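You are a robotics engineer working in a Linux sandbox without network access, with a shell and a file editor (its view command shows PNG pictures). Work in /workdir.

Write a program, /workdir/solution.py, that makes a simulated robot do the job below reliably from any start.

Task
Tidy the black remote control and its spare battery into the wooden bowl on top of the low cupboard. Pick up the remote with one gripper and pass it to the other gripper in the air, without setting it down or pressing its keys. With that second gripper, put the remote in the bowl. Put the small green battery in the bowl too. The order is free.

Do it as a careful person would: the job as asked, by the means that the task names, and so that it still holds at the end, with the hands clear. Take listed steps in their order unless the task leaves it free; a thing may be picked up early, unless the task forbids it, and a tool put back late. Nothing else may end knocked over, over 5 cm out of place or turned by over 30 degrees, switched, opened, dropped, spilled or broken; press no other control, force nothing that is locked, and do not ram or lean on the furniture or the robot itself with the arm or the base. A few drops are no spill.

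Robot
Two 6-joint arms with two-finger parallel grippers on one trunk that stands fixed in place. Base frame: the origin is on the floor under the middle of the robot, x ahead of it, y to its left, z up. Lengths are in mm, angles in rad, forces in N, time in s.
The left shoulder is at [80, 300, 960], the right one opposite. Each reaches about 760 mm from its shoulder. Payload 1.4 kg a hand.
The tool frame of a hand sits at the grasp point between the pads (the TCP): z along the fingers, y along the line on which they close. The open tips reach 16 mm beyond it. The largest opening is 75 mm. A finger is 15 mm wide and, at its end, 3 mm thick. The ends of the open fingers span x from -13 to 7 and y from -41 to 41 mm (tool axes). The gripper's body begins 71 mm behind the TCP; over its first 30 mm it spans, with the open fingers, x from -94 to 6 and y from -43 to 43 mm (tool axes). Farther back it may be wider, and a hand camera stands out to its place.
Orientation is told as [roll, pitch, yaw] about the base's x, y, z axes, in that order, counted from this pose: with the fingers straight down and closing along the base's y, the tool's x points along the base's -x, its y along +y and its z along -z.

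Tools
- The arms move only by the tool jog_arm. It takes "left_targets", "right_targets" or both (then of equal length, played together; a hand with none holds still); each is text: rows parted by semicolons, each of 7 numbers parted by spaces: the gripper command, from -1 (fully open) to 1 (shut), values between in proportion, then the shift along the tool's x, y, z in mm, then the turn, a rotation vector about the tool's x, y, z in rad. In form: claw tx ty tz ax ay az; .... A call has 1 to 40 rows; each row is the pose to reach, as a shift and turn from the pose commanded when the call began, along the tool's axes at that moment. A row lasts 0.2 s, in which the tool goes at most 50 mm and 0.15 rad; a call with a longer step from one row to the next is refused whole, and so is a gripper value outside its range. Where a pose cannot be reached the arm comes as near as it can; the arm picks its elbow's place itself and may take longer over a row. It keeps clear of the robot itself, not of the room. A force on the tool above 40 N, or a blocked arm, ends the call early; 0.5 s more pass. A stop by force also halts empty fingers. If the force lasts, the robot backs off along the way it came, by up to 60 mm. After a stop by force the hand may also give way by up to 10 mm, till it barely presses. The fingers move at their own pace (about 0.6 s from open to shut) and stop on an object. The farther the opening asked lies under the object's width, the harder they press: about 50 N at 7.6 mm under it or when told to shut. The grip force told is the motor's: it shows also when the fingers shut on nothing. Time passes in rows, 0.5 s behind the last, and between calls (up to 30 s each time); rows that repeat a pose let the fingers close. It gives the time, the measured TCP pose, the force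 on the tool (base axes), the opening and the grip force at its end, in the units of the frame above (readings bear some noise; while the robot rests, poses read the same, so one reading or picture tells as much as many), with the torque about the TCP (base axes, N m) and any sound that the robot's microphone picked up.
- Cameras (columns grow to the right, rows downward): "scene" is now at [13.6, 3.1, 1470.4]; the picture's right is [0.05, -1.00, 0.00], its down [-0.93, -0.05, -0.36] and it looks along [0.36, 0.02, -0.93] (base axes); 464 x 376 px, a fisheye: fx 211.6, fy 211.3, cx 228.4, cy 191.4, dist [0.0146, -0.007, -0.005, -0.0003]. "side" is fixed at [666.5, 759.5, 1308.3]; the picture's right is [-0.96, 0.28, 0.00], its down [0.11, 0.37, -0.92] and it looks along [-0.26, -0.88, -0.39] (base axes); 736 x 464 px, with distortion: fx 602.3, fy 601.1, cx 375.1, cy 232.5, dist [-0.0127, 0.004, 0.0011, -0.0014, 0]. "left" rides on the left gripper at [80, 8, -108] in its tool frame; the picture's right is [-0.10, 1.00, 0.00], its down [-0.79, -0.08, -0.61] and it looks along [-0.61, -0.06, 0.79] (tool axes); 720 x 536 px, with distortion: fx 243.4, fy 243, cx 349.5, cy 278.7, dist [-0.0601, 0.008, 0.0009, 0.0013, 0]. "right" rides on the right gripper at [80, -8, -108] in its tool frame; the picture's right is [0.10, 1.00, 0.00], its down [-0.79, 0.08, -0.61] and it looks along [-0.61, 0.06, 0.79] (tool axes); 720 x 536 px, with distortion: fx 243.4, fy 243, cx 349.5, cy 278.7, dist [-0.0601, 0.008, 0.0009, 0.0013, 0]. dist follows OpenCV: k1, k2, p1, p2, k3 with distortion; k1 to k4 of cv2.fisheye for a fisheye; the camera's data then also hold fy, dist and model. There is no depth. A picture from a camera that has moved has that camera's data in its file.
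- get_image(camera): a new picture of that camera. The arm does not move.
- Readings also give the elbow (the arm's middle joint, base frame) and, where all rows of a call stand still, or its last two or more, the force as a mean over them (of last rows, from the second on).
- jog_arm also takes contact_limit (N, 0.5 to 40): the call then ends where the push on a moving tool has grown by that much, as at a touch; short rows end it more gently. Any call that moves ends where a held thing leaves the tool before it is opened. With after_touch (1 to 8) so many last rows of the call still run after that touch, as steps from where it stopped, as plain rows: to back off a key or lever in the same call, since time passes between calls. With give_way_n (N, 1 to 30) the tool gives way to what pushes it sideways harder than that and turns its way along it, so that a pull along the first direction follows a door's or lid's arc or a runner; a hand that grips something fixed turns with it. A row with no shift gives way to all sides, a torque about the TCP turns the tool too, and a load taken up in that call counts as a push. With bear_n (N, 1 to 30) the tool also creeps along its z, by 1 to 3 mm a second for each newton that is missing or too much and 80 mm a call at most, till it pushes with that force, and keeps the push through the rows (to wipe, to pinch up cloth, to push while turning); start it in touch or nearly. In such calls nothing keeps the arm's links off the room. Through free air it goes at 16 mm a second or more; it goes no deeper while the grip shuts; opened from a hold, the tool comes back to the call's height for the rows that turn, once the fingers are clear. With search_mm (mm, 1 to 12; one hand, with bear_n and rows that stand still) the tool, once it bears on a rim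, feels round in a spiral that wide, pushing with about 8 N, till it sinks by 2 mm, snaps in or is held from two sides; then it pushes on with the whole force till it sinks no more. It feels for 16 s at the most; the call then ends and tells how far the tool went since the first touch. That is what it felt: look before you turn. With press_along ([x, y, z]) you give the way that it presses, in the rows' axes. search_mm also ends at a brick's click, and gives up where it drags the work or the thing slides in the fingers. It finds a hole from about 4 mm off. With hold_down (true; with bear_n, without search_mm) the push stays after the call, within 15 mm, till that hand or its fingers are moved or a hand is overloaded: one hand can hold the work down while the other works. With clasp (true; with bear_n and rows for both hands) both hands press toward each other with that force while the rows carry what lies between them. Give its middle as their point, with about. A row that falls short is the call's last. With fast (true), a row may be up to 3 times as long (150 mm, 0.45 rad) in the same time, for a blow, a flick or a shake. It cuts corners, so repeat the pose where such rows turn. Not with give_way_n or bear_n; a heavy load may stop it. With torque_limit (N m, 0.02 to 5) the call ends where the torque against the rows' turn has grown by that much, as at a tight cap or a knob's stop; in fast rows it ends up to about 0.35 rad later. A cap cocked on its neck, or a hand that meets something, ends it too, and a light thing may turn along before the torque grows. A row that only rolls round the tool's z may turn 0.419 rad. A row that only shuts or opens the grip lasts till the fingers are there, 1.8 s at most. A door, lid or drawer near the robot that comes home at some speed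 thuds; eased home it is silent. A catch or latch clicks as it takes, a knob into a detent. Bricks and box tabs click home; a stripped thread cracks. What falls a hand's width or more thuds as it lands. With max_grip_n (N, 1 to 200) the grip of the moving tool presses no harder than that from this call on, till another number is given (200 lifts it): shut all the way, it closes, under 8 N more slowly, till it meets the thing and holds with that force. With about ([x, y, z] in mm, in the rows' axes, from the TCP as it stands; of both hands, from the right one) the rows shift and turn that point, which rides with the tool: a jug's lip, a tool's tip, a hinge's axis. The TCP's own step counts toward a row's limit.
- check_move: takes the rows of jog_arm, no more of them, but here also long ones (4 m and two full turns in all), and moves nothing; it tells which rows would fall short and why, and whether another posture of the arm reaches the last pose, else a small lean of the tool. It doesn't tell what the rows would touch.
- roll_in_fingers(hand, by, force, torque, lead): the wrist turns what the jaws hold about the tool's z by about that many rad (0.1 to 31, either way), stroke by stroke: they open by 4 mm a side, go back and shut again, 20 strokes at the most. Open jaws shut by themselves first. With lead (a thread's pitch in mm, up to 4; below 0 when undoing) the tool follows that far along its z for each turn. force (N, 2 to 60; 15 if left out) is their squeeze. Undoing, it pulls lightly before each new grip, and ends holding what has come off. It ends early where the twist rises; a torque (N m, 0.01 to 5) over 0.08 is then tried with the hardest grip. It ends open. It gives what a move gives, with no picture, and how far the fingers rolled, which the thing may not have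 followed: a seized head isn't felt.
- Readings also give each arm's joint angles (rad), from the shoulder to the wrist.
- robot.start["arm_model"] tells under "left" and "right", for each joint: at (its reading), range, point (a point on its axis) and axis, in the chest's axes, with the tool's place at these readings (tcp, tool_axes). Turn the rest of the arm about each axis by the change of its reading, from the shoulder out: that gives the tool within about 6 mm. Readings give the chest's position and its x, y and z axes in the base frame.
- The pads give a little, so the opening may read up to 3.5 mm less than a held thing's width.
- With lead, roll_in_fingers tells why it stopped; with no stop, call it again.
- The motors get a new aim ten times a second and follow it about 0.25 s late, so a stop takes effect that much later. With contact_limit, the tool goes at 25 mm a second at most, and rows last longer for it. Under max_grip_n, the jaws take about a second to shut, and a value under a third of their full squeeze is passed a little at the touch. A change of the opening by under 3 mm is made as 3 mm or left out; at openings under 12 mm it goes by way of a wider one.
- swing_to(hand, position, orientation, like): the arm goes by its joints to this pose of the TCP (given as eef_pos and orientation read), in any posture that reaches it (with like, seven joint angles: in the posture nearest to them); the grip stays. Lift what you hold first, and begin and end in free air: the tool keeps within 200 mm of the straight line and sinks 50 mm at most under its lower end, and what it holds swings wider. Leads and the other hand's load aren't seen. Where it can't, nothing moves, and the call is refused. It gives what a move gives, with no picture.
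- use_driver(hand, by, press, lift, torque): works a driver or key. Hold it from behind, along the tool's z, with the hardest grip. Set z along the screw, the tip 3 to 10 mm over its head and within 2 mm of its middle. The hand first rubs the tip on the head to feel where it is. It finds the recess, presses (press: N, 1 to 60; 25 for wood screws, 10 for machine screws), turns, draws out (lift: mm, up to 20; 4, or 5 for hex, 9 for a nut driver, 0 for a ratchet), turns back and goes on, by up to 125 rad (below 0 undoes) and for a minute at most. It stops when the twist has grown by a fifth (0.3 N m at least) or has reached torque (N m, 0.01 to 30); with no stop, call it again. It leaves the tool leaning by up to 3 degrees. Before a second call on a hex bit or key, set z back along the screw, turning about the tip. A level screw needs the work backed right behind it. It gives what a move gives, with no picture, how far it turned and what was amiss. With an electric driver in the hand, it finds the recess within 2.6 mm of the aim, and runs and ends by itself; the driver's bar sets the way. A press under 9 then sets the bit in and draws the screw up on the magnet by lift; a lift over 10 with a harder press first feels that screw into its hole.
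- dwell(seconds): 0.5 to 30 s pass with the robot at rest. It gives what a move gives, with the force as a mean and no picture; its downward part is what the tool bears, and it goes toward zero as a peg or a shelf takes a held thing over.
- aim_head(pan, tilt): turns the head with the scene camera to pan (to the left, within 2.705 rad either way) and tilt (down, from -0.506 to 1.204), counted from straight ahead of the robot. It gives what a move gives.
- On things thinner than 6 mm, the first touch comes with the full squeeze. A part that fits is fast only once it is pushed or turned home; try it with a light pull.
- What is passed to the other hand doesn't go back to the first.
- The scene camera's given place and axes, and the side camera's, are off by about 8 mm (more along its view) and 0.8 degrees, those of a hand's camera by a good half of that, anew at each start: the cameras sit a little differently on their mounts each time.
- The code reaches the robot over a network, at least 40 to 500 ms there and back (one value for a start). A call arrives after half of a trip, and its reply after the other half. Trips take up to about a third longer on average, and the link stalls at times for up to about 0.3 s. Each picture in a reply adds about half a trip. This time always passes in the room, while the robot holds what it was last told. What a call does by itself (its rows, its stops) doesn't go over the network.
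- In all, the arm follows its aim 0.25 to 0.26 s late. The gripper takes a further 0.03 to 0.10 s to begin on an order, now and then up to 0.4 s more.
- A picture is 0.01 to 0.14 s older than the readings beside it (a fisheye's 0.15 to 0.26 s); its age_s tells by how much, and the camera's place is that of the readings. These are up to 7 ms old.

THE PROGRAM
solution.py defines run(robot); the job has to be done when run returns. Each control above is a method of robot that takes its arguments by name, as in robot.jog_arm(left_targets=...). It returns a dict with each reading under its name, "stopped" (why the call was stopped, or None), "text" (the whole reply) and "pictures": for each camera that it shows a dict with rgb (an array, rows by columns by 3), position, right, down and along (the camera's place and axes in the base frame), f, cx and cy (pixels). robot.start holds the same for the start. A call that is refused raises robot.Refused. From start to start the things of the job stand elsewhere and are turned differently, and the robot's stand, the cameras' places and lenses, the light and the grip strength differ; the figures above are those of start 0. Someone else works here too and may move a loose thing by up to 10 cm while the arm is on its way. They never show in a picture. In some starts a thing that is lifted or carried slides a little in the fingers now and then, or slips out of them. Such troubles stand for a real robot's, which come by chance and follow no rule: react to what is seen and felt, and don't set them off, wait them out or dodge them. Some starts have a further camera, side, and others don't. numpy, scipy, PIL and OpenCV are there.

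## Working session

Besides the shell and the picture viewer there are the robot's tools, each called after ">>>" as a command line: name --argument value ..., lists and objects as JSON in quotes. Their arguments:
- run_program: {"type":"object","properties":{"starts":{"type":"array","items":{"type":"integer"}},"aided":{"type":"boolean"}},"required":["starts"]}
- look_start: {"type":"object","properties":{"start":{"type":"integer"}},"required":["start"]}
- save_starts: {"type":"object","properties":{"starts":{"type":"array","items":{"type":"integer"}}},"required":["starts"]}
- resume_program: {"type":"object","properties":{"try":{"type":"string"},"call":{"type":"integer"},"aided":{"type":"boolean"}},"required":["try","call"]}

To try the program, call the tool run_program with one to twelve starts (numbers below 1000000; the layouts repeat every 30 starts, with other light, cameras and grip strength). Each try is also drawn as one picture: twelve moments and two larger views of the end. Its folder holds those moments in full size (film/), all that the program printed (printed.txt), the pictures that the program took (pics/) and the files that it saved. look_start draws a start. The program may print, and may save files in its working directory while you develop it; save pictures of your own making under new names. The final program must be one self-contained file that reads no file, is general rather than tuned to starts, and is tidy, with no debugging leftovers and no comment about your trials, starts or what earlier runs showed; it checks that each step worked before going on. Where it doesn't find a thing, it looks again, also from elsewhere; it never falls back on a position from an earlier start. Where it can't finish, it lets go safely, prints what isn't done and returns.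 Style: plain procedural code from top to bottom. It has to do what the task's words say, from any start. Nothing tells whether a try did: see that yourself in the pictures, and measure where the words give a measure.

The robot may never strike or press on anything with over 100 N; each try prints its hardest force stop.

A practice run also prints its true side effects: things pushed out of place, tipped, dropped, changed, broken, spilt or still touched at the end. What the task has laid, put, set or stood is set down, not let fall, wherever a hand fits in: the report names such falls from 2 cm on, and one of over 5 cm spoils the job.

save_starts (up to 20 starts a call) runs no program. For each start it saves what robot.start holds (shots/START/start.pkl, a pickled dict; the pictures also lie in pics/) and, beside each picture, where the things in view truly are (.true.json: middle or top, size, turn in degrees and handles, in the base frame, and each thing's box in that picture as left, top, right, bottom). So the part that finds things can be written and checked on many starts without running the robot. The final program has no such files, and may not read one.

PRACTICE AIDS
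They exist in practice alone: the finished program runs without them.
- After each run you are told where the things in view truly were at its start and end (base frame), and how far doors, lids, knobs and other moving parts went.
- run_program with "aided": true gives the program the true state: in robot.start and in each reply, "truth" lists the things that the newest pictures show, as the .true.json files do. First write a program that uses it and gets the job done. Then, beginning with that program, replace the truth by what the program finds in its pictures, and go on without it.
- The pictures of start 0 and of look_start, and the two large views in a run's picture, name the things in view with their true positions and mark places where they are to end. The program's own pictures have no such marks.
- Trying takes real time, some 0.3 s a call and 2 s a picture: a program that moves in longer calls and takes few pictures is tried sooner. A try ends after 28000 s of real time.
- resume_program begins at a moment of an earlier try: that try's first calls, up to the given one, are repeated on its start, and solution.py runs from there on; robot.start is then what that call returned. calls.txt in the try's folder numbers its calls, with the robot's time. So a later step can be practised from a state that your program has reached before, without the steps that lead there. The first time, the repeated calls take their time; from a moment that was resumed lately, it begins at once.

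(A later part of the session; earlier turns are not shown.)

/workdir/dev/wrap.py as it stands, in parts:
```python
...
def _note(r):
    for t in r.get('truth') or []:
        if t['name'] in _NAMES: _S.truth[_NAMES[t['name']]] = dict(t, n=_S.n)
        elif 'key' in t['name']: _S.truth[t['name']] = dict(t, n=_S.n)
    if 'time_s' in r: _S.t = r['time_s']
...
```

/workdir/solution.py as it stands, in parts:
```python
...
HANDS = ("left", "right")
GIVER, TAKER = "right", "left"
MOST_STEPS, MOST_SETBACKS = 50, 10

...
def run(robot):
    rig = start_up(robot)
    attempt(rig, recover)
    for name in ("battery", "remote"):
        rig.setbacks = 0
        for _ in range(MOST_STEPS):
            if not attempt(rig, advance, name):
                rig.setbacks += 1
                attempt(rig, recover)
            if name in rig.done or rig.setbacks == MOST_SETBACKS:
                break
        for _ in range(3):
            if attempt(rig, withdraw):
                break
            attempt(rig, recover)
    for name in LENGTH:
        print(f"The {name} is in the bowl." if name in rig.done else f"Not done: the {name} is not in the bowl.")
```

```bash
cd /workdir; cat src/3_vision.py; cat dev/lib.py; cat dev/wrap.py
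```

```text
# ---------------------------------------------------------------- seeing

def stated_camera(picture):
    return pose_of(picture["position"], np.array([picture["right"], picture["down"], picture["along"]]).T)


def pixels(picture, points):
    """Where points in the camera's axes show in its picture, and whether they do."""
    x, y, z = np.moveaxis(points, -1, 0)
    k, off_axis = picture["dist"], np.hypot(x, y) + 1e-9
    angle = np.arctan2(off_axis, z)
    if picture["model"] == "fisheye":
        scale = angle * (1 + sum(k[i] * angle ** (2 * i + 2) for i in range(4))) / off_axis
        u, v = x * scale, y * scale
    else:
        depth = np.maximum(z, 0.35 * off_axis)
        x, y = x / depth, y / depth
        r2 = x * x + y * y
        scale = 1 + k[0] * r2 + k[1] * r2 ** 2 + k[4] * r2 ** 3
        u = x * scale + 2 * k[2] * x * y + k[3] * (r2 + 2 * x * x)
        v = y * scale + k[2] * (r2 + 2 * y * y) + 2 * k[3] * x * y
    u, v = u * picture["f"] + picture["cx"], v * picture["fy"] + picture["cy"]
    rows, columns = picture["rgb"].shape[:2]
    return np.stack([u, v], axis=-1), (angle < 66 * DEG) & (u > 2) & (v > 2) & (u < columns - 3) & (v < rows - 3)


def sample(image, at):
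    return map_coordinates(image, [at[..., 1], at[..., 0]], order=1, mode="nearest")


def channels(picture):
    return cv2.split(cv2.GaussianBlur(picture["rgb"].astype(np.float32), (0, 0), 0.7))


def brightness(picture):
    return cv2.GaussianBlur(np.sqrt(picture["rgb"][..., 0].astype(np.float32)), (0, 0), 0.7)


def warmth(picture):
    """High on wood, whether lit or shaded, and low on the battery's green and white."""
    red, green, blue = channels(picture)
    over_blue, over_green = (red - blue) / (red + blue + 20), (red - green) / (red + green + 20)
    return 10 * np.clip(np.minimum(over_blue, 0.2 + 2 * over_green), 0.03, 0.4)


def yellowness(picture):
    """High on wood, even on the dark bowl, and low on the remote, even where that gleams."""
    _, green, blue = channels(picture)
    return 1.6 * np.sqrt(np.maximum(green - blue, 0) + 4)


def woodiness(picture):
    """High on the top's light wood, and low on the remote."""
    return (brightness(picture) + yellowness(picture)) / 2


def paleness(picture):
    """Low on the bowl's dark wood, and high on whatever is brighter or greyer."""
    return np.maximum(brightness(picture), 15.2 - 1.6 * warmth(picture))


def nudged(pose, change):
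    return pose @ pose_of(change[:3], turn(*change[3:]))


def fit_outline(picture, field, hidden, pose, outline, spread, trials):
    """Fit a body's pose in the camera's axes so that its outline lies on steps up in the field.

    outline(pose) gives points on the outline, and beside each a point just outside the body.
    spread is how far each of the six coordinates is expected to be off; trials are changes
    to try first. Gives the pose and the share of the visible outline that was found.
    """
    def drawn(at, points, beside):
        edge, shown = pixels(picture, placed(at, points))
        return edge, unit(pixels(picture, placed(at, beside))[0] - edge + 1e-9), shown & (sample(hidden, edge) < 0.5)

    def contrast(change):
        edge, normal, shown = drawn(nudged(pose, change), *first)
        step = np.clip(sample(field, edge + 3 * normal) - sample(field, edge - 3 * normal), -1, 2.5)
        return np.where(shown, step, 0.8).mean() - 0.01 * np.sum((change / spread) ** 2)

    first = outline(pose)
    change = max(trials, key=contrast)
    for reach in (7, 5, 3, 2):
        points, beside = outline(nudged(pose, change))
        edge, normal, shown = drawn(nudged(pose, change), points, beside)
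        if shown.sum() < 12:
            return pose, 0.0
        offsets = np.arange(-reach - 1, reach + 1.1, 0.5)
        across = edge[:, None] + offsets[:, None] * normal[:, None]
        profile = sample(field, across)
        steps = (profile[:, 4:] - profile[:, :-4]) * (sample(hidden, across[:, 2:-2]) < 0.5)
        peak = np.maximum(steps - 0.7 * steps.max(axis=1, keepdims=True), 0) + 1e-9
        target = edge + normal * (peak @ offsets[2:-2] / peak.sum(axis=1))[:, None]
        weight = shown * np.clip(steps.max(axis=1) / 1.2, 0, 1)

        def misses(change):
            return np.sum((pixels(picture, placed(nudged(pose, change), points))[0] - target) * normal, axis=1)

        change = least_squares(lambda c: np.r_[weight * misses(c) / 1.2, c / spread], change,
                               x_scale=spread, loss="soft_l1").x
    matched = (weight > 0.4) & (np.abs(misses(change)) < 1.6)
    return nudged(pose, change), matched.sum() / max(shown.sum(), 0.45 * len(shown))


def shifts(xs, ys, zs=(0,), yaws=(0,), pitches=(0,)):
    """A grid of changes to a pose, from shifts in mm and turns in degrees."""
    return [np.array([x, y, z, 0, pitch * DEG, yaw * DEG])
            for x, y, z, yaw, pitch in product(xs, ys, zs, yaws, pitches)]


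def finger_outline(_):
    """The edges of the open fingers that their own camera shows, for fit_outline."""
    points, beside = [], []
    for side in (-1, 1):
        tip, kink, shoulder = np.array([(8.0, 39.2, 12.3), (8.3, 43.7, -14.4), (8.5, 58.5, -50)]) * [1, side, 1]
        back = np.array([(-6.4, 36.7, 10), (-35.5, 38.2, -23)]) * [1, side, 1]
        for a, b, count, away in ((tip, kink, 6, side), (kink, shoulder, 10, side), (*back, 10, -side)):
            along = a + np.linspace(0.1, 0.9, count)[:, None] * (b - a)
            points += list(along)
            beside += list(along + [0, 0.5 * away, 0])
        points += [tip - [0, 0.8 * side, 0]] * 2
        beside += [tip - [0, 0.8 * side, -0.5]] * 2
    return np.array(points), np.array(beside)


def thing_outline(name):
    """A function that gives the thing's outline as seen from a camera, for fit_outline."""
    corners = CORNERS[name]

    def outline(pose):
        eye = inverse(pose)[:3, 3]
        ahead = unit(corners.mean(axis=0) - eye)
        sideways = np.linalg.svd(ahead[None])[2][1:]
        flat = (corners - eye) @ sideways.T / np.maximum((corners - eye) @ ahead, 1)[:, None]
        loop = corners[ConvexHull(flat).vertices]
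        loop = np.vstack([loop, loop[:1]])
        seen_length = np.linalg.norm(np.diff(unit(loop - eye), axis=0), axis=1)
        stations = np.r_[0, np.cumsum(seen_length)]
        at = (np.arange(100) + 0.5) / 100 * stations[-1]
        points = np.array([np.interp(at, stations, coordinate) for coordinate in loop.T]).T
        normal = unit(np.cross(np.diff(loop, axis=0)[np.searchsorted(stations, at) - 1], points - eye))
        return points, points - 0.5 * normal * np.sign(normal @ ahead)[:, None]

    return outline


def calibrate(rig, hand, picture):
    """Find how the hand's camera sits on its mount from its picture of the open fingers."""
    grid = np.arange(-12, 12.1, 2)
    tool, found = fit_outline(picture, brightness(picture), np.zeros(picture["rgb"].shape[:2]),
                              inverse(stated_camera(picture)) @ read_tool(rig, hand), finger_outline,
                              np.array([6, 6, 6, 0.3 * DEG, 0.3 * DEG, 0.3 * DEG]), shifts(grid, grid, grid))
    if found > rig.mount_quality[hand]:
        rig.mount[hand], rig.mount_quality[hand] = inverse(tool), found


def look(rig, camera):
    """A new picture with its camera's pose, and a mask of what the hands cover in it."""
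    picture = rig.robot.get_image(camera=camera)["pictures"][camera]
    if camera in HANDS and rig.mount_quality[camera] < 0.85 and read_gap(rig, camera) > OPEN - 1:
        calibrate(rig, camera, picture)
    pose = read_tool(rig, camera) @ rig.mount[camera] if camera in HANDS else stated_camera(picture)
    view = SimpleNamespace(picture=picture, pose=pose, hidden=np.zeros(picture["rgb"].shape[:2], np.float32))
    for hand in HANDS:
        for part in hand_parts(read_gap(rig, hand)) + ([] if hand == camera else CAMERA_PARTS):
            hide(view, placed(read_tool(rig, hand), part), 4 if hand == camera else 6)
    return view


def hide(view, corners, margin):
    """Mask a convex body in a view, with a margin in pixels."""
    at, shown = pixels(view.picture, placed(inverse(view.pose), corners))
    if shown.any():
        hull = cv2.convexHull(at.round().astype(np.int32))
        cv2.fillConvexPoly(view.hidden, hull, 1)
        cv2.polylines(view.hidden, [hull], True, 1, 2 * margin)


def top_view(view, height, cell):
    """The picture laid on a level plane: each cell's place, and what kind of surface shows there."""
    x, y = np.meshgrid(np.arange(*AREA[:2], cell), np.arange(*AREA[2:], cell), indexing="ij")
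    places = np.stack([x, y, np.full_like(x, height)], axis=-1)
    at, shown = pixels(view.picture, placed(inverse(view.pose), places))
    shown &= (sample(view.hidden, at) < 0.5) & (unit(places - view.pose[:3, 3])[..., 2] < -0.2)
    rgb = cv2.GaussianBlur(view.picture["rgb"].astype(np.float32), (0, 0), 0.6)
    colours = np.array([sample(rgb[..., channel], at) + 8 for channel in range(3)])
    red, green, blue = colours
    orange = shown & (red > 1.3 * blue) & (green > 0.62 * red) & (green < 0.95 * red) & (green > 1.1 * blue)
    wood = np.percentile(colours[:, orange], 70, axis=1) if orange.sum() > 100 else np.array([180.0, 140.0, 90.0])
    red, green, blue = colours / wood[:, None, None]
    dark = shown & (red < 0.55) & (green < 0.55)
    black = dark & (blue > 1.4 * red)
    beside_black = cv2.dilate(black.astype(np.uint8), stencil(cell, 30, 30, None).astype(np.uint8))
    return SimpleNamespace(
        places=places, shown=shown, cell=cell,
        wood=orange & (red > 0.7),
        bowl=orange & (red < 0.72),
        remote=dark & (beside_black > 0),
        battery=shown & (green > 1.25 * red) & (blue < 1.25 * green) & (green > 0.25))


def stencil(cell, length, width, yaw):
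    """A mask for a rectangle at that yaw, or for a disc if there is no yaw."""
    half = int(np.hypot(length, width) / 2 / cell) + 1
    x, y = np.mgrid[-half:half + 1, -half:half + 1] * cell
    if yaw is None:
        return (np.hypot(x, y) <= length / 2).astype(np.float32)
    along, across = x * np.cos(yaw) + y * np.sin(yaw), y * np.cos(yaw) - x * np.sin(yaw)
    return ((np.abs(along) <= length / 2) & (np.abs(across) <= width / 2)).astype(np.float32)


def spot(view, name, near=None, within=np.inf):
    """A rough pose of the thing where it rests on the top, or None."""
    flat = top_view(view, REST_Z[name], 2.0 if name == "battery" else 4.0)
    match = getattr(flat, name).astype(np.float32)
    length, width, border = {"remote": (180, 48, 50), "battery": (34, 14, 40), "bowl": (215, 215, 130)}[name]
    layers = np.dstack([match, flat.shown, (flat.wood | flat.bowl if name == "battery" else flat.wood)])
    allowed = np.linalg.norm(flat.places[..., :2] - (0 if near is None else near[:2]), axis=-1) <= within
    best = (0.63 if near is None and name == "remote" else 0.45, None)
    for yaw in [None] if name == "bowl" else np.arange(0, 180, 10) * DEG:
        inner, outer = (stencil(flat.cell, length + extra, width + extra, yaw) for extra in (0, border))
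        core, whole = (cv2.filter2D(layers, -1, mask, borderType=cv2.BORDER_CONSTANT) for mask in (inner, outer))
        rim = whole - core
        filled_in = core[..., 0] / np.maximum(core[..., 1], 0.55 * inner.sum())
        around = rim / np.maximum(rim[..., 1:2], 0.4 * (outer.sum() - inner.sum()))
        score = allowed * (filled_in * np.minimum(1, 0.3 + 1.2 * around[..., 2]) - 0.8 * around[..., 0])
        cell = np.unravel_index(score.argmax(), score.shape)
        if score[cell] > best[0]:
            best = (score[cell], pose_of(flat.places[cell], turn(z=yaw or 0.0)))
    return best[1]


def measure(view, name, field, guess, spread, trials):
    """The thing's pose fitted to its outline, and the share of the outline that was found."""
    spread = np.array(spread, float) * [1, 1, 1, DEG, DEG, DEG]
    pose, found = fit_outline(view.picture, field(view.picture), view.hidden, inverse(view.pose) @ guess,
                              thing_outline(name), spread, trials)
    return view.pose @ pose, found


def locate(view, name, before=None, by_hand=False):
    """The pose of a thing that rests on the top, or None. A hand's camera may be out of level."""
    height, lean = (2, 3) if by_hand else (1, 0.1)
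    field, spread, trials = {
        "remote": (woodiness, (25, 25, height, lean, lean, 10),
                   shifts(range(-16, 17, 4), range(-8, 9, 2), yaws=range(-6, 7, 3))),
        "battery": (warmth, (20, 20, 0.7, 0.1, 0.1, 15),
                    shifts(range(-12, 13, 3), range(-4, 5, 1), yaws=range(-8, 9, 4))),
        "bowl": (paleness, (30, 30, height, lean, lean, 0.1),
                 shifts(range(-24, 25, 3), range(-24, 25, 3), range(-12, 13, 6) if by_hand else (0,))),
    }[name]
    guesses = [spot(view, name) if before is None else spot(view, name, before[:3, 3], 160), before]
    fits = [measure(view, name, field, guess, spread, trials) for guess in guesses if guess is not None]
    pose, found = max(fits, key=lambda fit: fit[1], default=(None, 0.0))
    if found < (0.4 if name == "bowl" else 0.7 if before is None else 0.5) or pose[2, 2] < np.cos(18 * DEG):
        return None
    end_for_end = before is not None and pose[:3, 0] @ before[:3, 0] < 0
    return pose @ pose_of(rotation=turn(z=np.pi)) if end_for_end else pose
import kin,time,pickle,glob
for f in sorted(glob.glob('/workdir/src/[0-9]_*.py')): exec(compile(open(f).read(),f,'exec'))
np.set_printoptions(precision=1,suppress=True,linewidth=170)
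def true_pose(t,name):
    c=np.array(t['centre'],float)
    if name=='bowl': return pose_of(c+[0,0,55])
    return pose_of(c,turn(z=(t['yaw']+90)*DEG))
NAMES={'remote':'remote control','battery':'rechargeable battery','bowl':'wooden salad bowl'}
def err(T,G):
    a=np.degrees(np.arctan2(T[1,0],T[0,0])-np.arctan2(G[1,0],G[0,0]));return np.r_[T[:3,3]-G[:3,3],(a+90)%180-90,np.degrees(T[:2,2])]
def fake(d):
    rb=SimpleNamespace(get_image=lambda camera:{'pictures':d['pictures']})
    return SimpleNamespace(robot=rb,now=d,mount={},mount_quality={h:-1 for h in HANDS})
def draw(view,name,T,im,col):
    C=inverse(view.pose)@T;P,_=thing_outline(name)(C);u,ok=pixels(view.picture,placed(C,P))
    for p in u[ok]: cv2.circle(im,tuple(int(v) for v in p.round()),0,col,-1)
import os
def looks(run):
    """all looks of a run: namespace with n, camera, view, state, truth, measures"""
    L=pickle.load(open(f'/workdir/runs/{run}/log.pkl','rb'));out=[]
    for e in L:
        if e[0]=='look':
            out.append(SimpleNamespace(run=run,n=e[1],camera=e[2],meta=e[3],pose=e[4],state=e[5],truth=e[6],measures=[]))
        elif e[0]=='measure': out[-1].measures.append(e[2:])
    for cam in ('scene','left','right'):
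        fs=sorted(glob.glob(f'/workdir/runs/{run}/pics/*_{cam}.png'))[1:]
        for l,f in zip([l for l in out if l.camera==cam],fs): l.file=f
    return [l for l in out if 'rgb' in l.meta or hasattr(l,'file')]
def rebuild(l):
    pic=dict(l.meta,rgb=cv2.imdecode(l.meta['rgb'],1) if 'rgb' in l.meta else cv2.imread(l.file)[:,:,::-1].copy())
    rig=SimpleNamespace(**l.state);rig.robot=SimpleNamespace(get_image=lambda camera:{'pictures':{camera:pic}})
    rig.mount_quality={h:9 for h in HANDS}
    return rig,look(rig,l.camera)
def tp(l,name):
    t=l.truth[name];return true_pose(t,name)
def runs(pat): return sorted(os.path.basename(os.path.dirname(f)) for f in glob.glob(f'/workdir/runs/{pat}/log.pkl') if os.path.exists(os.path.dirname(f)+'/trace.txt'))
def classes(view,h,cell=2.0):
    f=top_view(view,h,cell);im=np.zeros(f.shown.shape+(3,),np.uint8);im[f.shown]=90
    for k,c in (('wood',(0,160,255)),('bowl',(0,80,120)),('remote',(255,0,0)),('battery',(0,255,0))): im[getattr(f,k)]=c
    return im[::-1,::-1]
def crop(v,name,T,half=50,size=300,im=None):
    im=v.picture['rgb'][:,:,::-1] if im is None else im
    C=inverse(v.pose)@T;P,_=thing_outline(name)(C);u,ok=pixels(v.picture,placed(C,P));c=u.mean(0)
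    k=size/(2*half);M=np.array([[k,0,size/2-k*c[0]],[0,k,size/2-k*c[1]]])
    o=cv2.warpAffine(np.ascontiguousarray(im),M,(size,size),flags=cv2.INTER_CUBIC)
    for p,h in zip(u,sample(v.hidden,u)): cv2.circle(o,tuple(int(x) for x in (p*k+M[:,2]).round()),1,(255,0,255) if h<.5 else (255,255,0),-1)
    return o
def sheet(ims,cols,f='a.png'):
    ims=list(ims)
    while len(ims)%cols: ims.append(ims[0]*0)
    cv2.imwrite('/workdir/dev/'+f,np.vstack([np.hstack(ims[i:i+cols]) for i in range(0,len(ims),cols)]))


# ======================= development wrapper
import pickle, traceback, copy
np.set_printoptions(precision=1, suppress=True, linewidth=200)
_LOG = []
_NAMES = {'remote control': 'remote', 'rechargeable battery': 'battery', 'wooden salad bowl': 'bowl'}
_S = SimpleNamespace(n=0, truth={}, rig=None, t=0, out=[])
def _say(*a):
    _S.out.append(' '.join(str(x) for x in ('#%d' % _S.n, '%.0fs' % _S.t) + a))
def _note(r):
    for t in r.get('truth') or []:
        if t['name'] in _NAMES: _S.truth[_NAMES[t['name']]] = dict(t, n=_S.n)
        elif 'key' in t['name']: _S.truth[t['name']] = dict(t, n=_S.n)
    if 'time_s' in r: _S.t = r['time_s']
class _Rob:
    def __init__(s, r): s.r = r; s.start = r.start; s.Refused = r.Refused; _note(r.start)
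    def __getattr__(s, name):
        def call(**kw):
            try: r = getattr(s.r, name)(**kw)
            except s.r.Refused as e:
                _S.n += 1; _say('REFUSED', name, str(e)[:200]); raise
            _S.n += 1; _note(r)
            rr = {k: v for k, v in r.items() if k not in ('pictures', 'truth')}
            _LOG.append(('call', _S.n, name, kw, rr))
            if r.get('stopped'): _say('STOPPED', r['stopped'])
            for line in r.get('text', '').splitlines():
                if any(w in line.lower() for w in ('short', 'sound', 'thud', 'click', 'itself', 'heard', 'note')): _say('TEXT', line[:300])
            return r
        return call
def _f(T): 
    y, p, r = Rotation.from_matrix(T[:3, :3]).as_euler('ZYX', degrees=True)
    return '(%.0f %.0f %.0f y%.0f p%.1f r%.1f)' % (*T[:3, 3], y, p, r)
def _t(name):
    t = _S.truth.get(name)
    return '' if not t else 'true%s %s y%s t%s' % ('' if t['n'] == _S.n else '@%d' % t['n'], [round(v) for v in t['centre']], None if t.get('yaw') is None else round(t['yaw'] + 90), t.get('tilt'))
def _state(rig): return copy.deepcopy({k: v for k, v in vars(rig).items() if k not in ('robot', 'now')} | {'now': {k: v for k, v in rig.now.items() if k not in ('pictures', 'truth', 'text')}})
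def _wrap(name, after=None, before=None):
    f = globals()[name]
    def g(*a, **k):
        if before: before(*a, **k)
        r = f(*a, **k)
        if after: after(r, *a, **k)
        return r
    globals()[name] = g
def _looked(v, rig, camera):
    v.n = _S.n
    _LOG.append(('look', _S.n, camera, {k: x if k != 'rgb' else cv2.imencode('.png', x)[1] for k, x in v.picture.items()}, v.pose, _state(rig), copy.deepcopy(_S.truth)))
def _measured(r, view, name, field, guess, spread, trials):
    _LOG.append(('measure', view.n, name, guess, r[0], r[1], np.packbits(view.hidden > 0.5)))
    _say('  measure', name, _f(r[0]), 'found %.2f' % r[1], _t(name))
def _moved(r, rig, hand, *tools, **k):
    T = read_tool(rig, hand)
    _say('    move', hand, _f(pose_of(T[:3, 3], T[:3, :3] @ attitude())), 'err', T[:3, 3] - tools[-1][:3, 3], '%.1fdeg' % (apart(T, tools[-1])[1] / DEG), 'F', np.array(rig.now[hand + '_wrist_force']), 'gap', read_gap(rig, hand))
_wrap('look', _looked); _wrap('measure', _measured); _wrap('move', _moved)
_wrap('set_opening', lambda r, rig, hand, o: _say('    open', hand, round(o), 'gap', read_gap(rig, hand), 'force', rig.now[hand + '_grasp_force'], 'z %.0f' % read_tool(rig, hand)[2, 3]))
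_wrap('look_in_bowl', lambda r, rig, v, name: _say('  in_bowl', name, name in rig.done, _t(name)))
_wrap('calibrate', lambda r, rig, hand, p: _say('  calibrate', hand, '%.2f' % rig.mount_quality[hand], rig.mount[hand][:3, 3]))
for _n in _STEPS if '_STEPS' in globals() else ('fetch', 'pick', 'withdraw', 'set_down', 'draw_nearer', 'pass_remote', 'lay_in_bowl', 'recover', 'let_go'):
    if _n in globals(): _wrap(_n, before=lambda rig, *a, _n=_n, **k: _say(_n.upper(), *[x for x in a if isinstance(x, str)]))
_print = print
def print(*a): _say('PRINT', *a); _print(*a)
_run = run
def run(robot):
    try: _run(_Rob(robot))
    except Exception: _say('CRASH', traceback.format_exc()); _print('CRASH', traceback.format_exc()[-600:])
    finally:
        pickle.dump(_LOG, open('log.pkl', 'wb')); open('trace.txt', 'w').write('\n'.join(_S.out) + '\n')
```

```bash
cd /workdir; awk '$2>560 && $2<800' runs/021_start1007/calls.txt | tr '\n' ';' ; ls runs/021_start1007/pics | grep png | tr '\n' ' '; cat runs/021_start1007/pics/019_left.json
```

```text
372 560.8 s jog_arm;373 563.0 s jog_arm;374 563.1 s get_image;375 564.9 s jog_arm;376 567.1 s jog_arm;377 567.2 s get_image;378 569.0 s jog_arm;379 571.0 s jog_arm;380 571.1 s get_image;381 574.9 s jog_arm;382 575.7 s jog_arm;383 577.3 s jog_arm;384 577.4 s get_image;385 579.2 s jog_arm;386 581.2 s jog_arm;387 581.3 s get_image;388 583.1 s jog_arm;389 585.0 s jog_arm;390 585.1 s get_image;391 590.0 s jog_arm;392 590.9 s jog_arm;393 595.0 s jog_arm;394 595.1 s get_image;395 598.0 s jog_arm;396 599.0 s jog_arm;397 599.8 s jog_arm;398 600.6 s jog_arm;399 604.7 s jog_arm;400 606.0 s aim_head;401 607.1 s dwell;402 607.2 s get_image;403 609.3 s jog_arm;404 611.3 s jog_arm;405 611.4 s get_image;406 612.8 s jog_arm;407 616.0 s jog_arm;408 616.1 s get_image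;409 617.5 s jog_arm;410 618.5 s jog_arm;411 618.6 s get_image;412 620.4 s jog_arm;413 621.5 s jog_arm;414 622.5 s jog_arm;415 623.5 s jog_arm;416 625.0 s jog_arm;417 626.6 s jog_arm;418 636.3 s jog_arm;419 639.7 s jog_arm;420 640.9 s jog_arm;421 645.6 s jog_arm;422 645.7 s get_image;423 647.9 s jog_arm;424 648.0 s get_image;425 653.5 s jog_arm;426 655.0 s jog_arm;427 655.8 s jog_arm;428 660.2 s jog_arm;429 660.4 s get_image;430 662.3 s jog_arm;431 662.4 s get_image;432 664.1 s jog_arm;433 665.6 s jog_arm;434 666.7 s jog_arm;435 668.3 s jog_arm;436 672.7 s jog_arm;437 679.6 s jog_arm;438 679.8 s get_image;439 680.1 s get_image;440 681.2 s jog_arm;441 682.1 s jog_arm;442 686.3 s jog_arm;443 687.4 s aim_head;444 688.5 s dwell;445 688.6 s get_image;446 690.9 s aim_head;447 692.0 s dwell;448 692.1 s get_image;449 694.6 s aim_head;450 695.7 s dwell;451 695.8 s get_image;452 697.5 s jog_arm;453 699.2 s jog_arm;454 699.3 s get_image;455 701.0 s jog_arm;456 703.1 s jog_arm;457 703.2 s get_image;458 705.0 s jog_arm;459 707.0 s jog_arm;460 707.1 s get_image;461 708.9 s jog_arm;462 709.7 s jog_arm;463 713.4 s jog_arm;464 714.7 s aim_head;465 715.8 s dwell;466 715.9 s get_image;467 722.2 s jog_arm;468 722.4 s get_image;469 722.7 s get_image;470 723.8 s jog_arm;471 724.6 s jog_arm;472 728.8 s jog_arm;473 729.9 s aim_head;474 731.0 s dwell;475 731.1 s get_image;476 733.4 s aim_head;477 734.5 s dwell;478 734.6 s get_image;479 736.2 s aim_head;480 737.3 s dwell;481 737.4 s get_image;482 738.3 s jog_arm;483 740.0 s jog_arm;484 740.1 s get_image;485 741.0 s jog_arm;486 743.0 s jog_arm;487 743.1 s get_image;488 744.0 s jog_arm;489 746.1 s jog_arm;490 746.2 s get_image;491 747.1 s jog_arm;492 748.1 s jog_arm;493 752.0 s jog_arm;494 753.3 s aim_head;495 754.4 s dwell;496 754.5 s get_image;497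 756.7 s aim_head;498 757.8 s dwell;499 757.9 s get_image;500 759.5 s aim_head;501 760.6 s dwell;502 760.8 s get_image;503 761.6 s jog_arm;504 763.3 s jog_arm;505 763.4 s get_image;506 764.3 s jog_arm;507 766.4 s jog_arm;508 766.5 s get_image;509 767.4 s jog_arm;510 769.2 s jog_arm;511 769.3 s get_image;512 770.2 s jog_arm;513 771.1 s jog_arm;514 774.8 s jog_arm;515 776.1 s aim_head;516 777.2 s dwell;517 777.3 s get_image;518 779.5 s aim_head;519 780.6 s dwell;520 780.7 s get_image;521 782.3 s aim_head;522 783.5 s dwell;523 783.6 s get_image;524 784.5 s jog_arm;525 786.1 s jog_arm;526 786.2 s get_image;527 787.1 s jog_arm;528 789.1 s jog_arm;529 789.2 s get_image;530 790.1 s jog_arm;531 792.1 s jog_arm;532 792.3 s get_image;533 793.3 s jog_arm;534 794.1 s jog_arm;535 797.7 s jog_arm;536 799.0 s aim_head;000_left.png 000_right.png 000_scene.png 000_side.png 011_scene.png 015_left.png 019_left.png 026_scene.png 029_scene.png 032_scene.png 035_left.png 039_left.png 043_left.png 046_left.png 050_left.png 055_right.png 059_right.png 062_right.png 068_left.png 078_scene.png 081_scene.png 084_scene.png 087_left.png 091_left.png 095_left.png 098_left.png 102_left.png 106_right.png 110_right.png 113_right.png 118_left.png 128_scene.png 131_scene.png 134_scene.png 137_left.png 140_left.png 144_left.png 147_left.png 151_left.png 155_right.png 159_right.png 162_right.png 167_left.png 176_scene.png 179_scene.png 182_scene.png 185_left.png 188_left.png 192_left.png 195_left.png 198_left.png 203_right.png 206_right.png 209_right.png 214_left.png 222_scene.png 225_scene.png 228_scene.png 231_left.png 234_left.png 237_left.png 241_left.png 244_left.png 248_right.png 251_right.png 255_right.png 259_left.png 268_scene.png 271_scene.png 274_scene.png 277_left.png 280_left.png 283_left.png 286_left.png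 290_left.png 294_right.png 297_right.png 300_right.png 305_left.png 313_scene.png 316_scene.png 319_scene.png 322_left.png 325_left.png 328_left.png 331_left.png 334_left.png 339_right.png 342_right.png 345_right.png 349_left.png 358_scene.png 361_scene.png 364_scene.png 367_left.png 370_left.png 373_left.png 376_left.png 379_left.png 384_right.png 388_left.png 396_scene.png 399_scene.png 402_scene.png 405_left.png 408_left.png 411_left.png 414_left.png 417_left.png 421_right.png 425_right.png 428_right.png 432_left.png 440_scene.png 443_right.png 446_right.png 449_right.png 461_left.png 463_left.png 468_left.png 470_left.png 478_left.png 479_left.png 485_scene.png 488_scene.png 491_scene.png 494_right.png 497_right.png 500_right.png 506_scene.png 508_left.png 509_left.png 515_scene.png 518_scene.png 521_scene.png 524_right.png 527_right.png 530_right.png 536_scene.png 539_scene.png 542_scene.png 545_right.png 548_right.png 551_right.png 557_scene.png 560_scene.png 563_scene.png 566_right.png 569_right.png 572_right.png 578_scene.png 581_scene.png 584_scene.png 587_right.png 590_right.png 593_right.png 599_scene.png 602_scene.png 605_scene.png 608_right.png 611_right.png 614_right.png 620_scene.png 623_scene.png 626_scene.png 629_right.png 632_right.png 635_right.png 641_scene.png 644_scene.png 647_scene.png 650_right.png 653_right.png 656_right.png 662_scene.png 665_scene.png 668_scene.png 671_right.png 674_right.png 677_right.png 683_scene.png 686_scene.png 689_scene.png 692_right.png 695_right.png 698_right.png 704_scene.png 707_scene.png 710_scene.png 713_right.png 716_right.png 719_right.png {"position": [385.5, 91.5, 1008.2], "right": [0.675, 0.7366, 0.0416], "down": [0.3201, -0.343, 0.8831], "along": [0.6648, -0.5828, -0.4673], "f": 243.4, "cx": 349.5, "cy": 278.7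, "fy": 243.0, "dist": [-0.0601, 0.008, 0.0009, 0.0013, 0], "model": "radial", "age_s": 0.034}
```

```bash
cd /workdir/runs/021_start1007/pics; python3 -c "
import cv2,numpy as np
fs=['011_scene','015_left','019_left','026_scene','068_left','440_scene','461_left','468_left','478_left','479_left','485_scene','494_right']
ims=[]
for f in fs:
    im=cv2.resize(cv2.imread(f+'.png'),(480,360));cv2.putText(im,f,(5,20),0,0.7,(0,255,255),2);ims.append(im)
cv2.imwrite('/workdir/dev/a.png',np.vstack([np.hstack(ims[i:i+3]) for i in range(0,12,3)]))
"
```

```text
(no output)
```

View /workdir/dev/a.png

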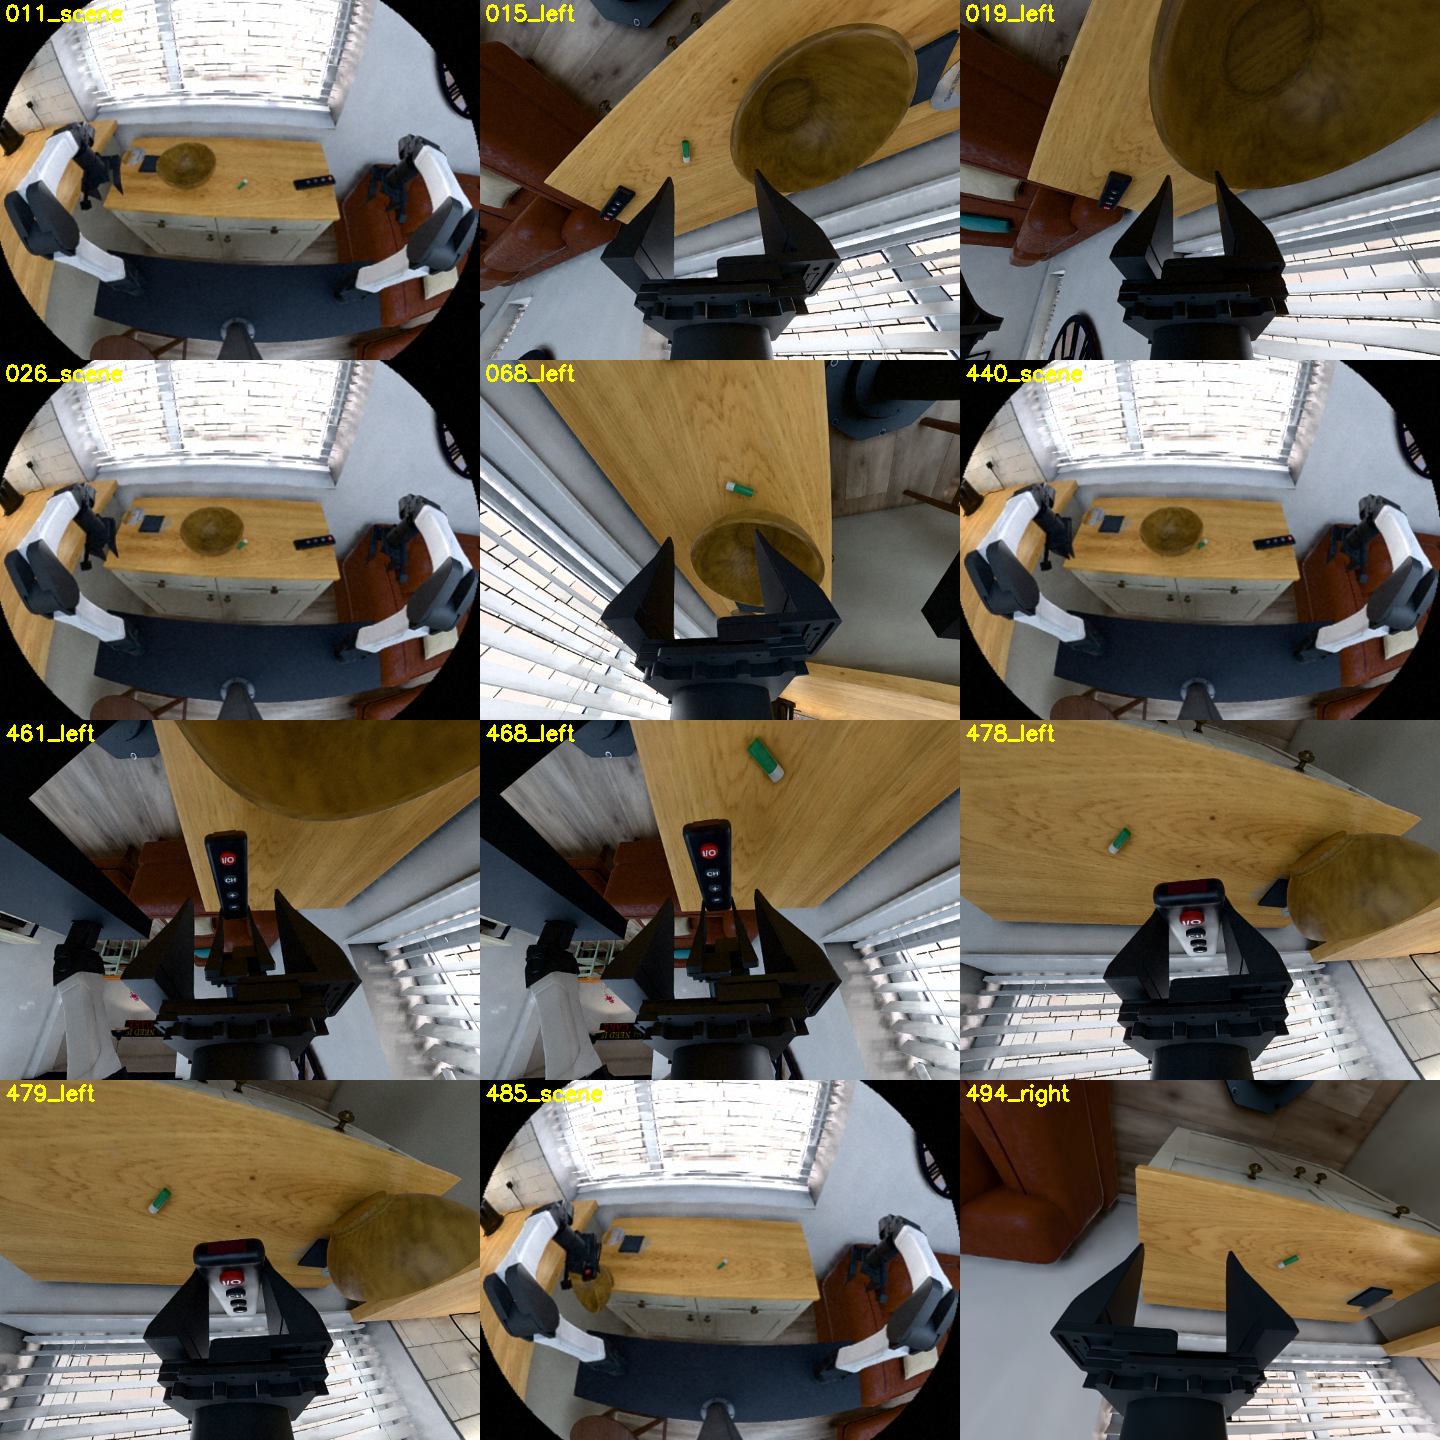

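```bash
cd /workdir/runs/021_start1007/pics; for f in 461_left 463_left 468_left 470_left 478_left 440_scene; do echo $f $(cut -c1-170 $f.json); done; cd /workdir; ./build.sh dev; cat build.sh; cat dev/t47.py; cat dev/t50.py
```

```text
461_left {"position": [424.1, 74.5, 1024.1], "right": [0.9991, 0.0064, 0.0418], "down": [-0.0349, -0.4331, 0.9006], "along": [0.0239, -0.9013, -0.4325], "f": 243.4, "cx": 349.5, "
463_left {"position": [427.9, 45.7, 988.5], "right": [0.9999, -0.0171, 0.0019], "down": [-0.0104, -0.5072, 0.8617], "along": [-0.0138, -0.8616, -0.5073], "f": 243.4, "cx": 349.5,
468_left {"position": [422.5, 71.2, 1026.7], "right": [0.9981, 0.0251, 0.0551], "down": [-0.0385, -0.4385, 0.8979], "along": [0.0467, -0.8984, -0.4367], "f": 243.4, "cx": 349.5, "
470_left {"position": [422.7, 67.8, 980.8], "right": [0.9987, 0.0424, 0.0276], "down": [-0.0054, -0.452, 0.892], "along": [0.0502, -0.891, -0.4513], "f": 243.4, "cx": 349.5, "cy":
478_left {"position": [331.5, 72.5, 1062.0], "right": [-0.2086, 0.976, 0.0641], "down": [0.5713, 0.0684, 0.8179], "along": [0.7937, 0.2072, -0.5718], "f": 243.4, "cx": 349.5, "cy"
440_scene {"position": [31.4, 3.8, 1486.3], "right": [0.0498, -0.9988, 0.0], "down": [-0.8233, -0.0411, -0.5662], "along": [0.5655, 0.0282, -0.8243], "f": 211.6, "cx": 228.4, "cy":
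1315 lines
#!/bin/bash
cd /workdir
python - "$1" <<'P'
import glob,sys
parts=[open(f).read().strip('\n') for f in sorted(glob.glob('src/[0-9]_*.py'))]
s='\n\n\n'.join(parts)+'\n'
if sys.argv[1]=='dev': s+=open('dev/wrap.py').read()
open('solution.py','w').write(s); compile(s,'solution.py','exec'); print(len(s.splitlines()),'lines')
P
from lib import *
from multiprocessing import Pool
LAY=pickle.load(open('lay.pkl','rb'))
MOUNT={'left':pose_of([80,8,-108]),'right':pose_of([80,-8,-108])}
def job(a):
    dist,k=a; r=np.random.default_rng(k); L=LAY[k%30]
    while True:
        a=r.uniform(0,7); b=L['battery'][:3,3]*[1,1,0]+[dist*np.cos(a),dist*np.sin(a),910]
        if np.linalg.norm(b-L['bowl'][:3,3])<max(105,np.linalg.norm((L['bowl']-L['battery'])[:2,3])-dist+25): break
    rig=SimpleNamespace(seen=dict(L,bowl=pose_of(b)),in_hand={},now={},mount=MOUNT,setbacks=0)
    t=time.time()
    g=[plan_grip(rig,h,'battery') for h in HANDS]
    t=time.time()-t
    i=int(g[1][0]+5<g[0][0]); h=HANDS[i]
    place=rig.seen['battery'][:3,3]-0.3*from_bowl(rig,rig.seen['battery'])
    s=sight(rig,h,plan_overview(rig,h,'battery',place),'battery')
    return [g[0][1] is not None,g[1][1] is not None,i,s,t]
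for dist in (120,130,140,150,170,200):
    R=np.array(Pool(2).map(job,[(dist,k) for k in range(30)]),float); print(dist,'left',R[:,0].sum(),'right',R[:,1].sum(),'any',R[:,:2].any(1).sum(),'right chosen',R[:,2].sum(),'sight',np.sort(R[:,3])[:4],'time',R[:,4].max())
from lib import *
from multiprocessing import Pool
LAY=pickle.load(open('lay.pkl','rb'))
def job(k):
    r=np.random.default_rng(k); L=LAY[k%30]; b=L['bowl'].copy()
    if k>=30:
        a=r.uniform(3.1,6.3); b[:2,3]+=100*np.array([np.cos(a),np.sin(a)]); b[0,3]=max(b[0,3],400)
    droop=[0,0,20][k//30]
    grip=grip_on('remote',68,0,38); rem=pose_of([500,-200,850]); tool=rem@grip
    rem=drooped(tool,rem,droop*DEG)
    rig=SimpleNamespace(seen={'bowl':b},in_hand={'right':inverse(tool)@rem},now={'right_eef_pos':tool[:3,3],'right_orientation':Rotation.from_matrix(tool[:3,:3]@attitude()).as_euler('xyz')})
    m=plan_meeting(rig); given=inverse(rig.in_hand['right']); taken=taking_grip(rig,rem)
    reach=[min(spare_reach(h,hover(m@g,d)) for d in (0,80)) for h,g in (('right',given),('left',taken))]
    return [*m[:3,3],*reach,clear_of_things(rig,placed(m@taken,hand_cloud(75))),placed(m,BODY['remote'])[:,0].min()]
R=np.array(Pool(2).map(job,range(90)))
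for i in range(3): print('x y z reachR reachL clear xmin\n',np.percentile(R[30*i:30*i+30],[0,10,50,100],axis=0))
```

```bash
cd /workdir/runs/021_start1007/pics; python3 -c "
import cv2,numpy as np
fs=['461_left','463_left']
cv2.imwrite('/workdir/dev/a.png',np.hstack([cv2.imread(f+'.png') for f in fs]))
"
```

```text
(no output)
```

View /workdir/dev/a.png

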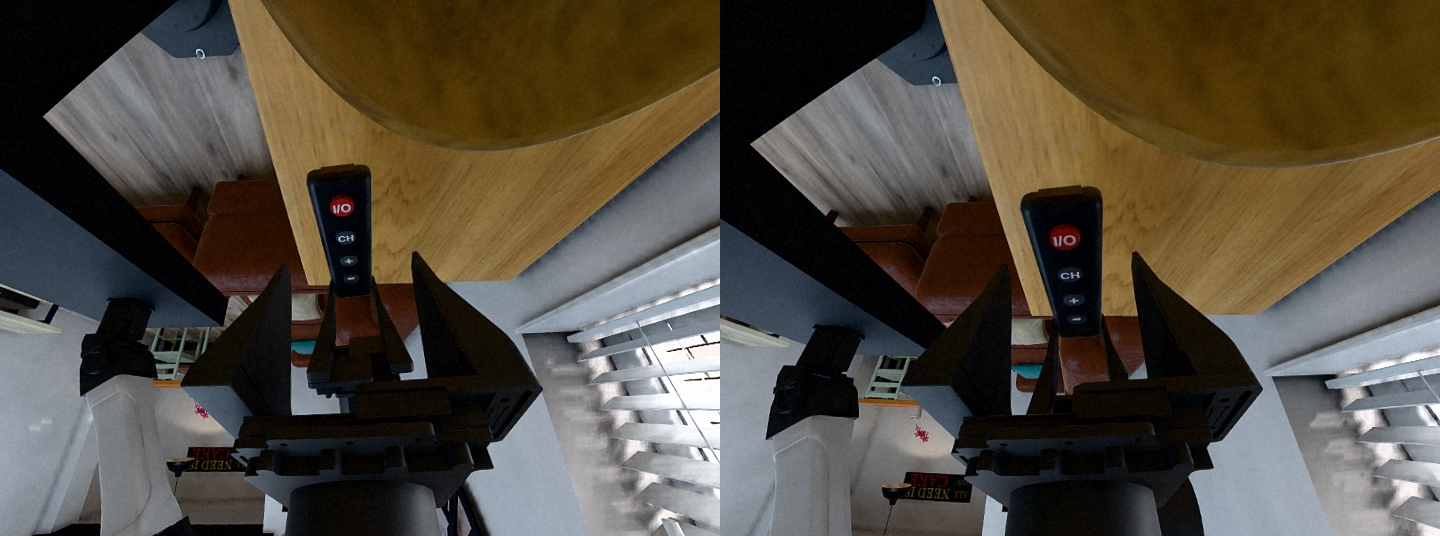

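```bash
cd /workdir; ./build.sh dev; sed -i 's/for name in ("battery", "remote"):/for name in ("remote",):/; s/MOST_STEPS, MOST_SETBACKS = 50, 10/MOST_STEPS, MOST_SETBACKS = 8, 1/' solution.py; grep -n 'MOST_STEPS, \|for name in ("remote",)' solution.py
```

```text
1315 lines
23:MOST_STEPS, MOST_SETBACKS = 8, 1
1234:    for name in ("remote",):
```

>>> resume_program --try "021_start1007" --call 399 --aided true

```text
start 1007: the program ran to its end; ended at 605 s after 0 calls; force stops 0; side effects: none; picture: runs/022_start1007/film.png
truly, at the start (base frame, mm): remote control middle [521.0, -279.0, 809.0], turned -166.0 degrees; wooden salad bowl middle [520.0, 211.0, 855.0], turned -89.0 degrees; rechargeable battery middle [497.0, 7.0, 807.0], turned -126.0 degrees; remote control volume up key middle [521.0, -277.0, 820.0], slid to -0.0 (shut 0.0, open 2.0); remote control volume down key middle [513.0, -244.0, 820.0], slid to -0.0 (shut 0.0, open 2.0); remote control channel key middle [529.0, -310.0, 820.0], slid to -0.0 (shut 0.0, open 2.0); remote control power key middle [537.0, -343.0, 820.0], slid to -0.0 (shut 0.0, open 2.0); left games cupboard drawer middle [493.0, 325.0, 671.0], slid to 0.0 (shut 0.0, open 300.0); right games cupboard drawer middle [493.0, -125.0, 671.0], slid to 0.0 (shut 0.0, open 300.0); slate coaster middle [594.0, 398.0, 809.0], turned -93.0 degrees; slate coaster middle [593.0, 401.0, 803.0], turned -90.0 degrees; film disc middle [646.0, 511.0, 801.0], turned -180.0 degrees
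truly, at the end (base frame, mm): remote control middle [521.0, -279.0, 809.0], turned -166.0 degrees; wooden salad bowl middle [496.0, 115.0, 855.0], turned -90.0 degrees; rechargeable battery middle [497.0, 7.0, 807.0], turned -126.0 degrees; remote control power key middle [537.0, -343.0, 820.0], slid to -0.0 (shut 0.0, open 2.0); remote control channel key middle [529.0, -310.0, 820.0], slid to -0.0 (shut 0.0, open 2.0); remote control volume up key middle [521.0, -277.0, 820.0], slid to -0.0 (shut 0.0, open 2.0); remote control volume down key middle [513.0, -244.0, 820.0], slid to -0.0 (shut 0.0, open 2.0); slate coaster middle [594.0, 398.0, 809.0], turned -93.0 degrees; slate coaster middle [593.0, 401.0, 803.0], turned -90.0 degrees; left games cupboard drawer middle [493.0, 325.0, 671.0], slid to 0.0 (shut 0.0, open 300.0); film disc middle [646.0, 511.0, 801.0], turned -180.0 degrees
truly, parts that move: remote control volume up key slides from 0 (shut) to 2 (open) mm: -0 at the start, -0 to -0 on the way, -0 at the end; remote control volume down key slides from 0 (shut) to 2 (open) mm: -0 at the start, -0 to -0 on the way, -0 at the end; remote control channel key slides from 0 (shut) to 2 (open) mm: -0 at the start, -0 to -0 on the way, -0 at the end; remote control power key slides from 0 (shut) to 2 (open) mm: -0 at the start, -0 to -0 on the way, -0 at the end; left games cupboard drawer slides from 0 (shut) to 300 (open) mm: 0 at the start, 0 to 0 on the way, 0 at the end; right games cupboard drawer slides from 0 (shut) to 300 (open) mm: 0 at the start, 0 to 0 on the way, 0 at the end; lounge blind slat 28 turns from -75 (shut) to 75 (open) degrees: -22 at the start, -22 to -22 on the way, -22 at the end; lounge blind slat 27 turns from -75 (shut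) to 75 (open) degrees: -22 at the start, -22 to -22 on the way, -22 at the end
CRASH Traceback (most recent call last):
  File "solution.py", line 1312, in run
    try: _run(_Rob(robot))
         ~~~~^^^^^^^^^^^^^
  File "solution.py", line 1232, in run
    rig = start_up(robot)
  File "solution.py", line 1227, in start_up
    calibrate(rig, hand, robot.start["pictures"][hand])
                         ~~~~~~~~~~~~~~~~~~~~~~~^^^^^^
KeyError: 'left'
```

```bash
cd /workdir; python - <<'P'
s=open('dev/wrap.py').read()
s=s.replace("def __init__(s, r): s.r = r; s.start = r.start; s.Refused = r.Refused; _note(r.start)",
"""def __init__(s, r):
        s.r = r; s.start = dict(r.start); s.Refused = r.Refused; _note(r.start)
        s.start['pictures'] = {h: r.start.get('pictures', {}).get(h) or r.get_image(camera=h)['pictures'][h] for h in HANDS}""")
open('dev/wrap.py','w').write(s)
P
./build.sh dev; sed -i 's/for name in ("battery", "remote"):/for name in ("remote",):/; s/MOST_STEPS, MOST_SETBACKS = 50, 10/MOST_STEPS, MOST_SETBACKS = 8, 1/' solution.py
```

```text
1317 lines
```

>>> resume_program --try "021_start1007" --call 399 --aided true

```text
start 1007: the program ran to its end; ended at 652 s after 30 calls; force stops 0; side effects: none; picture: runs/023_start1007/film.png
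truly, at the start (base frame, mm): remote control middle [521.0, -279.0, 809.0], turned -166.0 degrees; wooden salad bowl middle [520.0, 211.0, 855.0], turned -89.0 degrees; rechargeable battery middle [497.0, 7.0, 807.0], turned -126.0 degrees; remote control volume up key middle [521.0, -277.0, 820.0], slid to -0.0 (shut 0.0, open 2.0); remote control volume down key middle [513.0, -244.0, 820.0], slid to -0.0 (shut 0.0, open 2.0); remote control channel key middle [529.0, -310.0, 820.0], slid to -0.0 (shut 0.0, open 2.0); remote control power key middle [537.0, -343.0, 820.0], slid to -0.0 (shut 0.0, open 2.0); left games cupboard drawer middle [493.0, 325.0, 671.0], slid to 0.0 (shut 0.0, open 300.0); right games cupboard drawer middle [493.0, -125.0, 671.0], slid to 0.0 (shut 0.0, open 300.0); slate coaster middle [594.0, 398.0, 809.0], turned -93.0 degrees; slate coaster middle [593.0, 401.0, 803.0], turned -90.0 degrees; film disc middle [646.0, 511.0, 801.0], turned -180.0 degrees
truly, at the end (base frame, mm): remote control middle [428.0, -133.0, 824.0], turned -161.0 degrees; wooden salad bowl middle [496.0, 115.0, 855.0], turned -90.0 degrees; rechargeable battery middle [497.0, 7.0, 807.0], turned -126.0 degrees; remote control volume down key middle [430.0, -170.0, 824.0], slid to -0.0 (shut 0.0, open 2.0); remote control volume up key middle [418.0, -138.0, 824.0], slid to -0.0 (shut 0.0, open 2.0); slate coaster middle [594.0, 398.0, 809.0], turned -93.0 degrees; slate coaster middle [593.0, 401.0, 803.0], turned -90.0 degrees; remote control channel key middle [406.0, -106.0, 824.0], slid to -0.0 (shut 0.0, open 2.0); remote control power key middle [394.0, -75.0, 824.0], slid to -0.0 (shut 0.0, open 2.0); left games cupboard drawer middle [493.0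, 325.0, 671.0], slid to 0.0 (shut 0.0, open 300.0); film disc middle [646.0, 511.0, 801.0], turned -180.0 degrees
truly, parts that move: remote control volume up key slides from 0 (shut) to 2 (open) mm: -0 at the start, -0 to -0 on the way, -0 at the end; remote control volume down key slides from 0 (shut) to 2 (open) mm: -0 at the start, -0 to -0 on the way, -0 at the end; remote control channel key slides from 0 (shut) to 2 (open) mm: -0 at the start, -0 to -0 on the way, -0 at the end; remote control power key slides from 0 (shut) to 2 (open) mm: -0 at the start, -0 to -0 on the way, -0 at the end; left games cupboard drawer slides from 0 (shut) to 300 (open) mm: 0 at the start, 0 to 0 on the way, 0 at the end; right games cupboard drawer slides from 0 (shut) to 300 (open) mm: 0 at the start, 0 to 0 on the way, 0 at the end
Setback: stopped in row 14 (right hand): the held thing left the tool; the commanded pose is now the measured one
Not done: the remote is not in the bowl.
Not done: the battery is not in the bowl.
```

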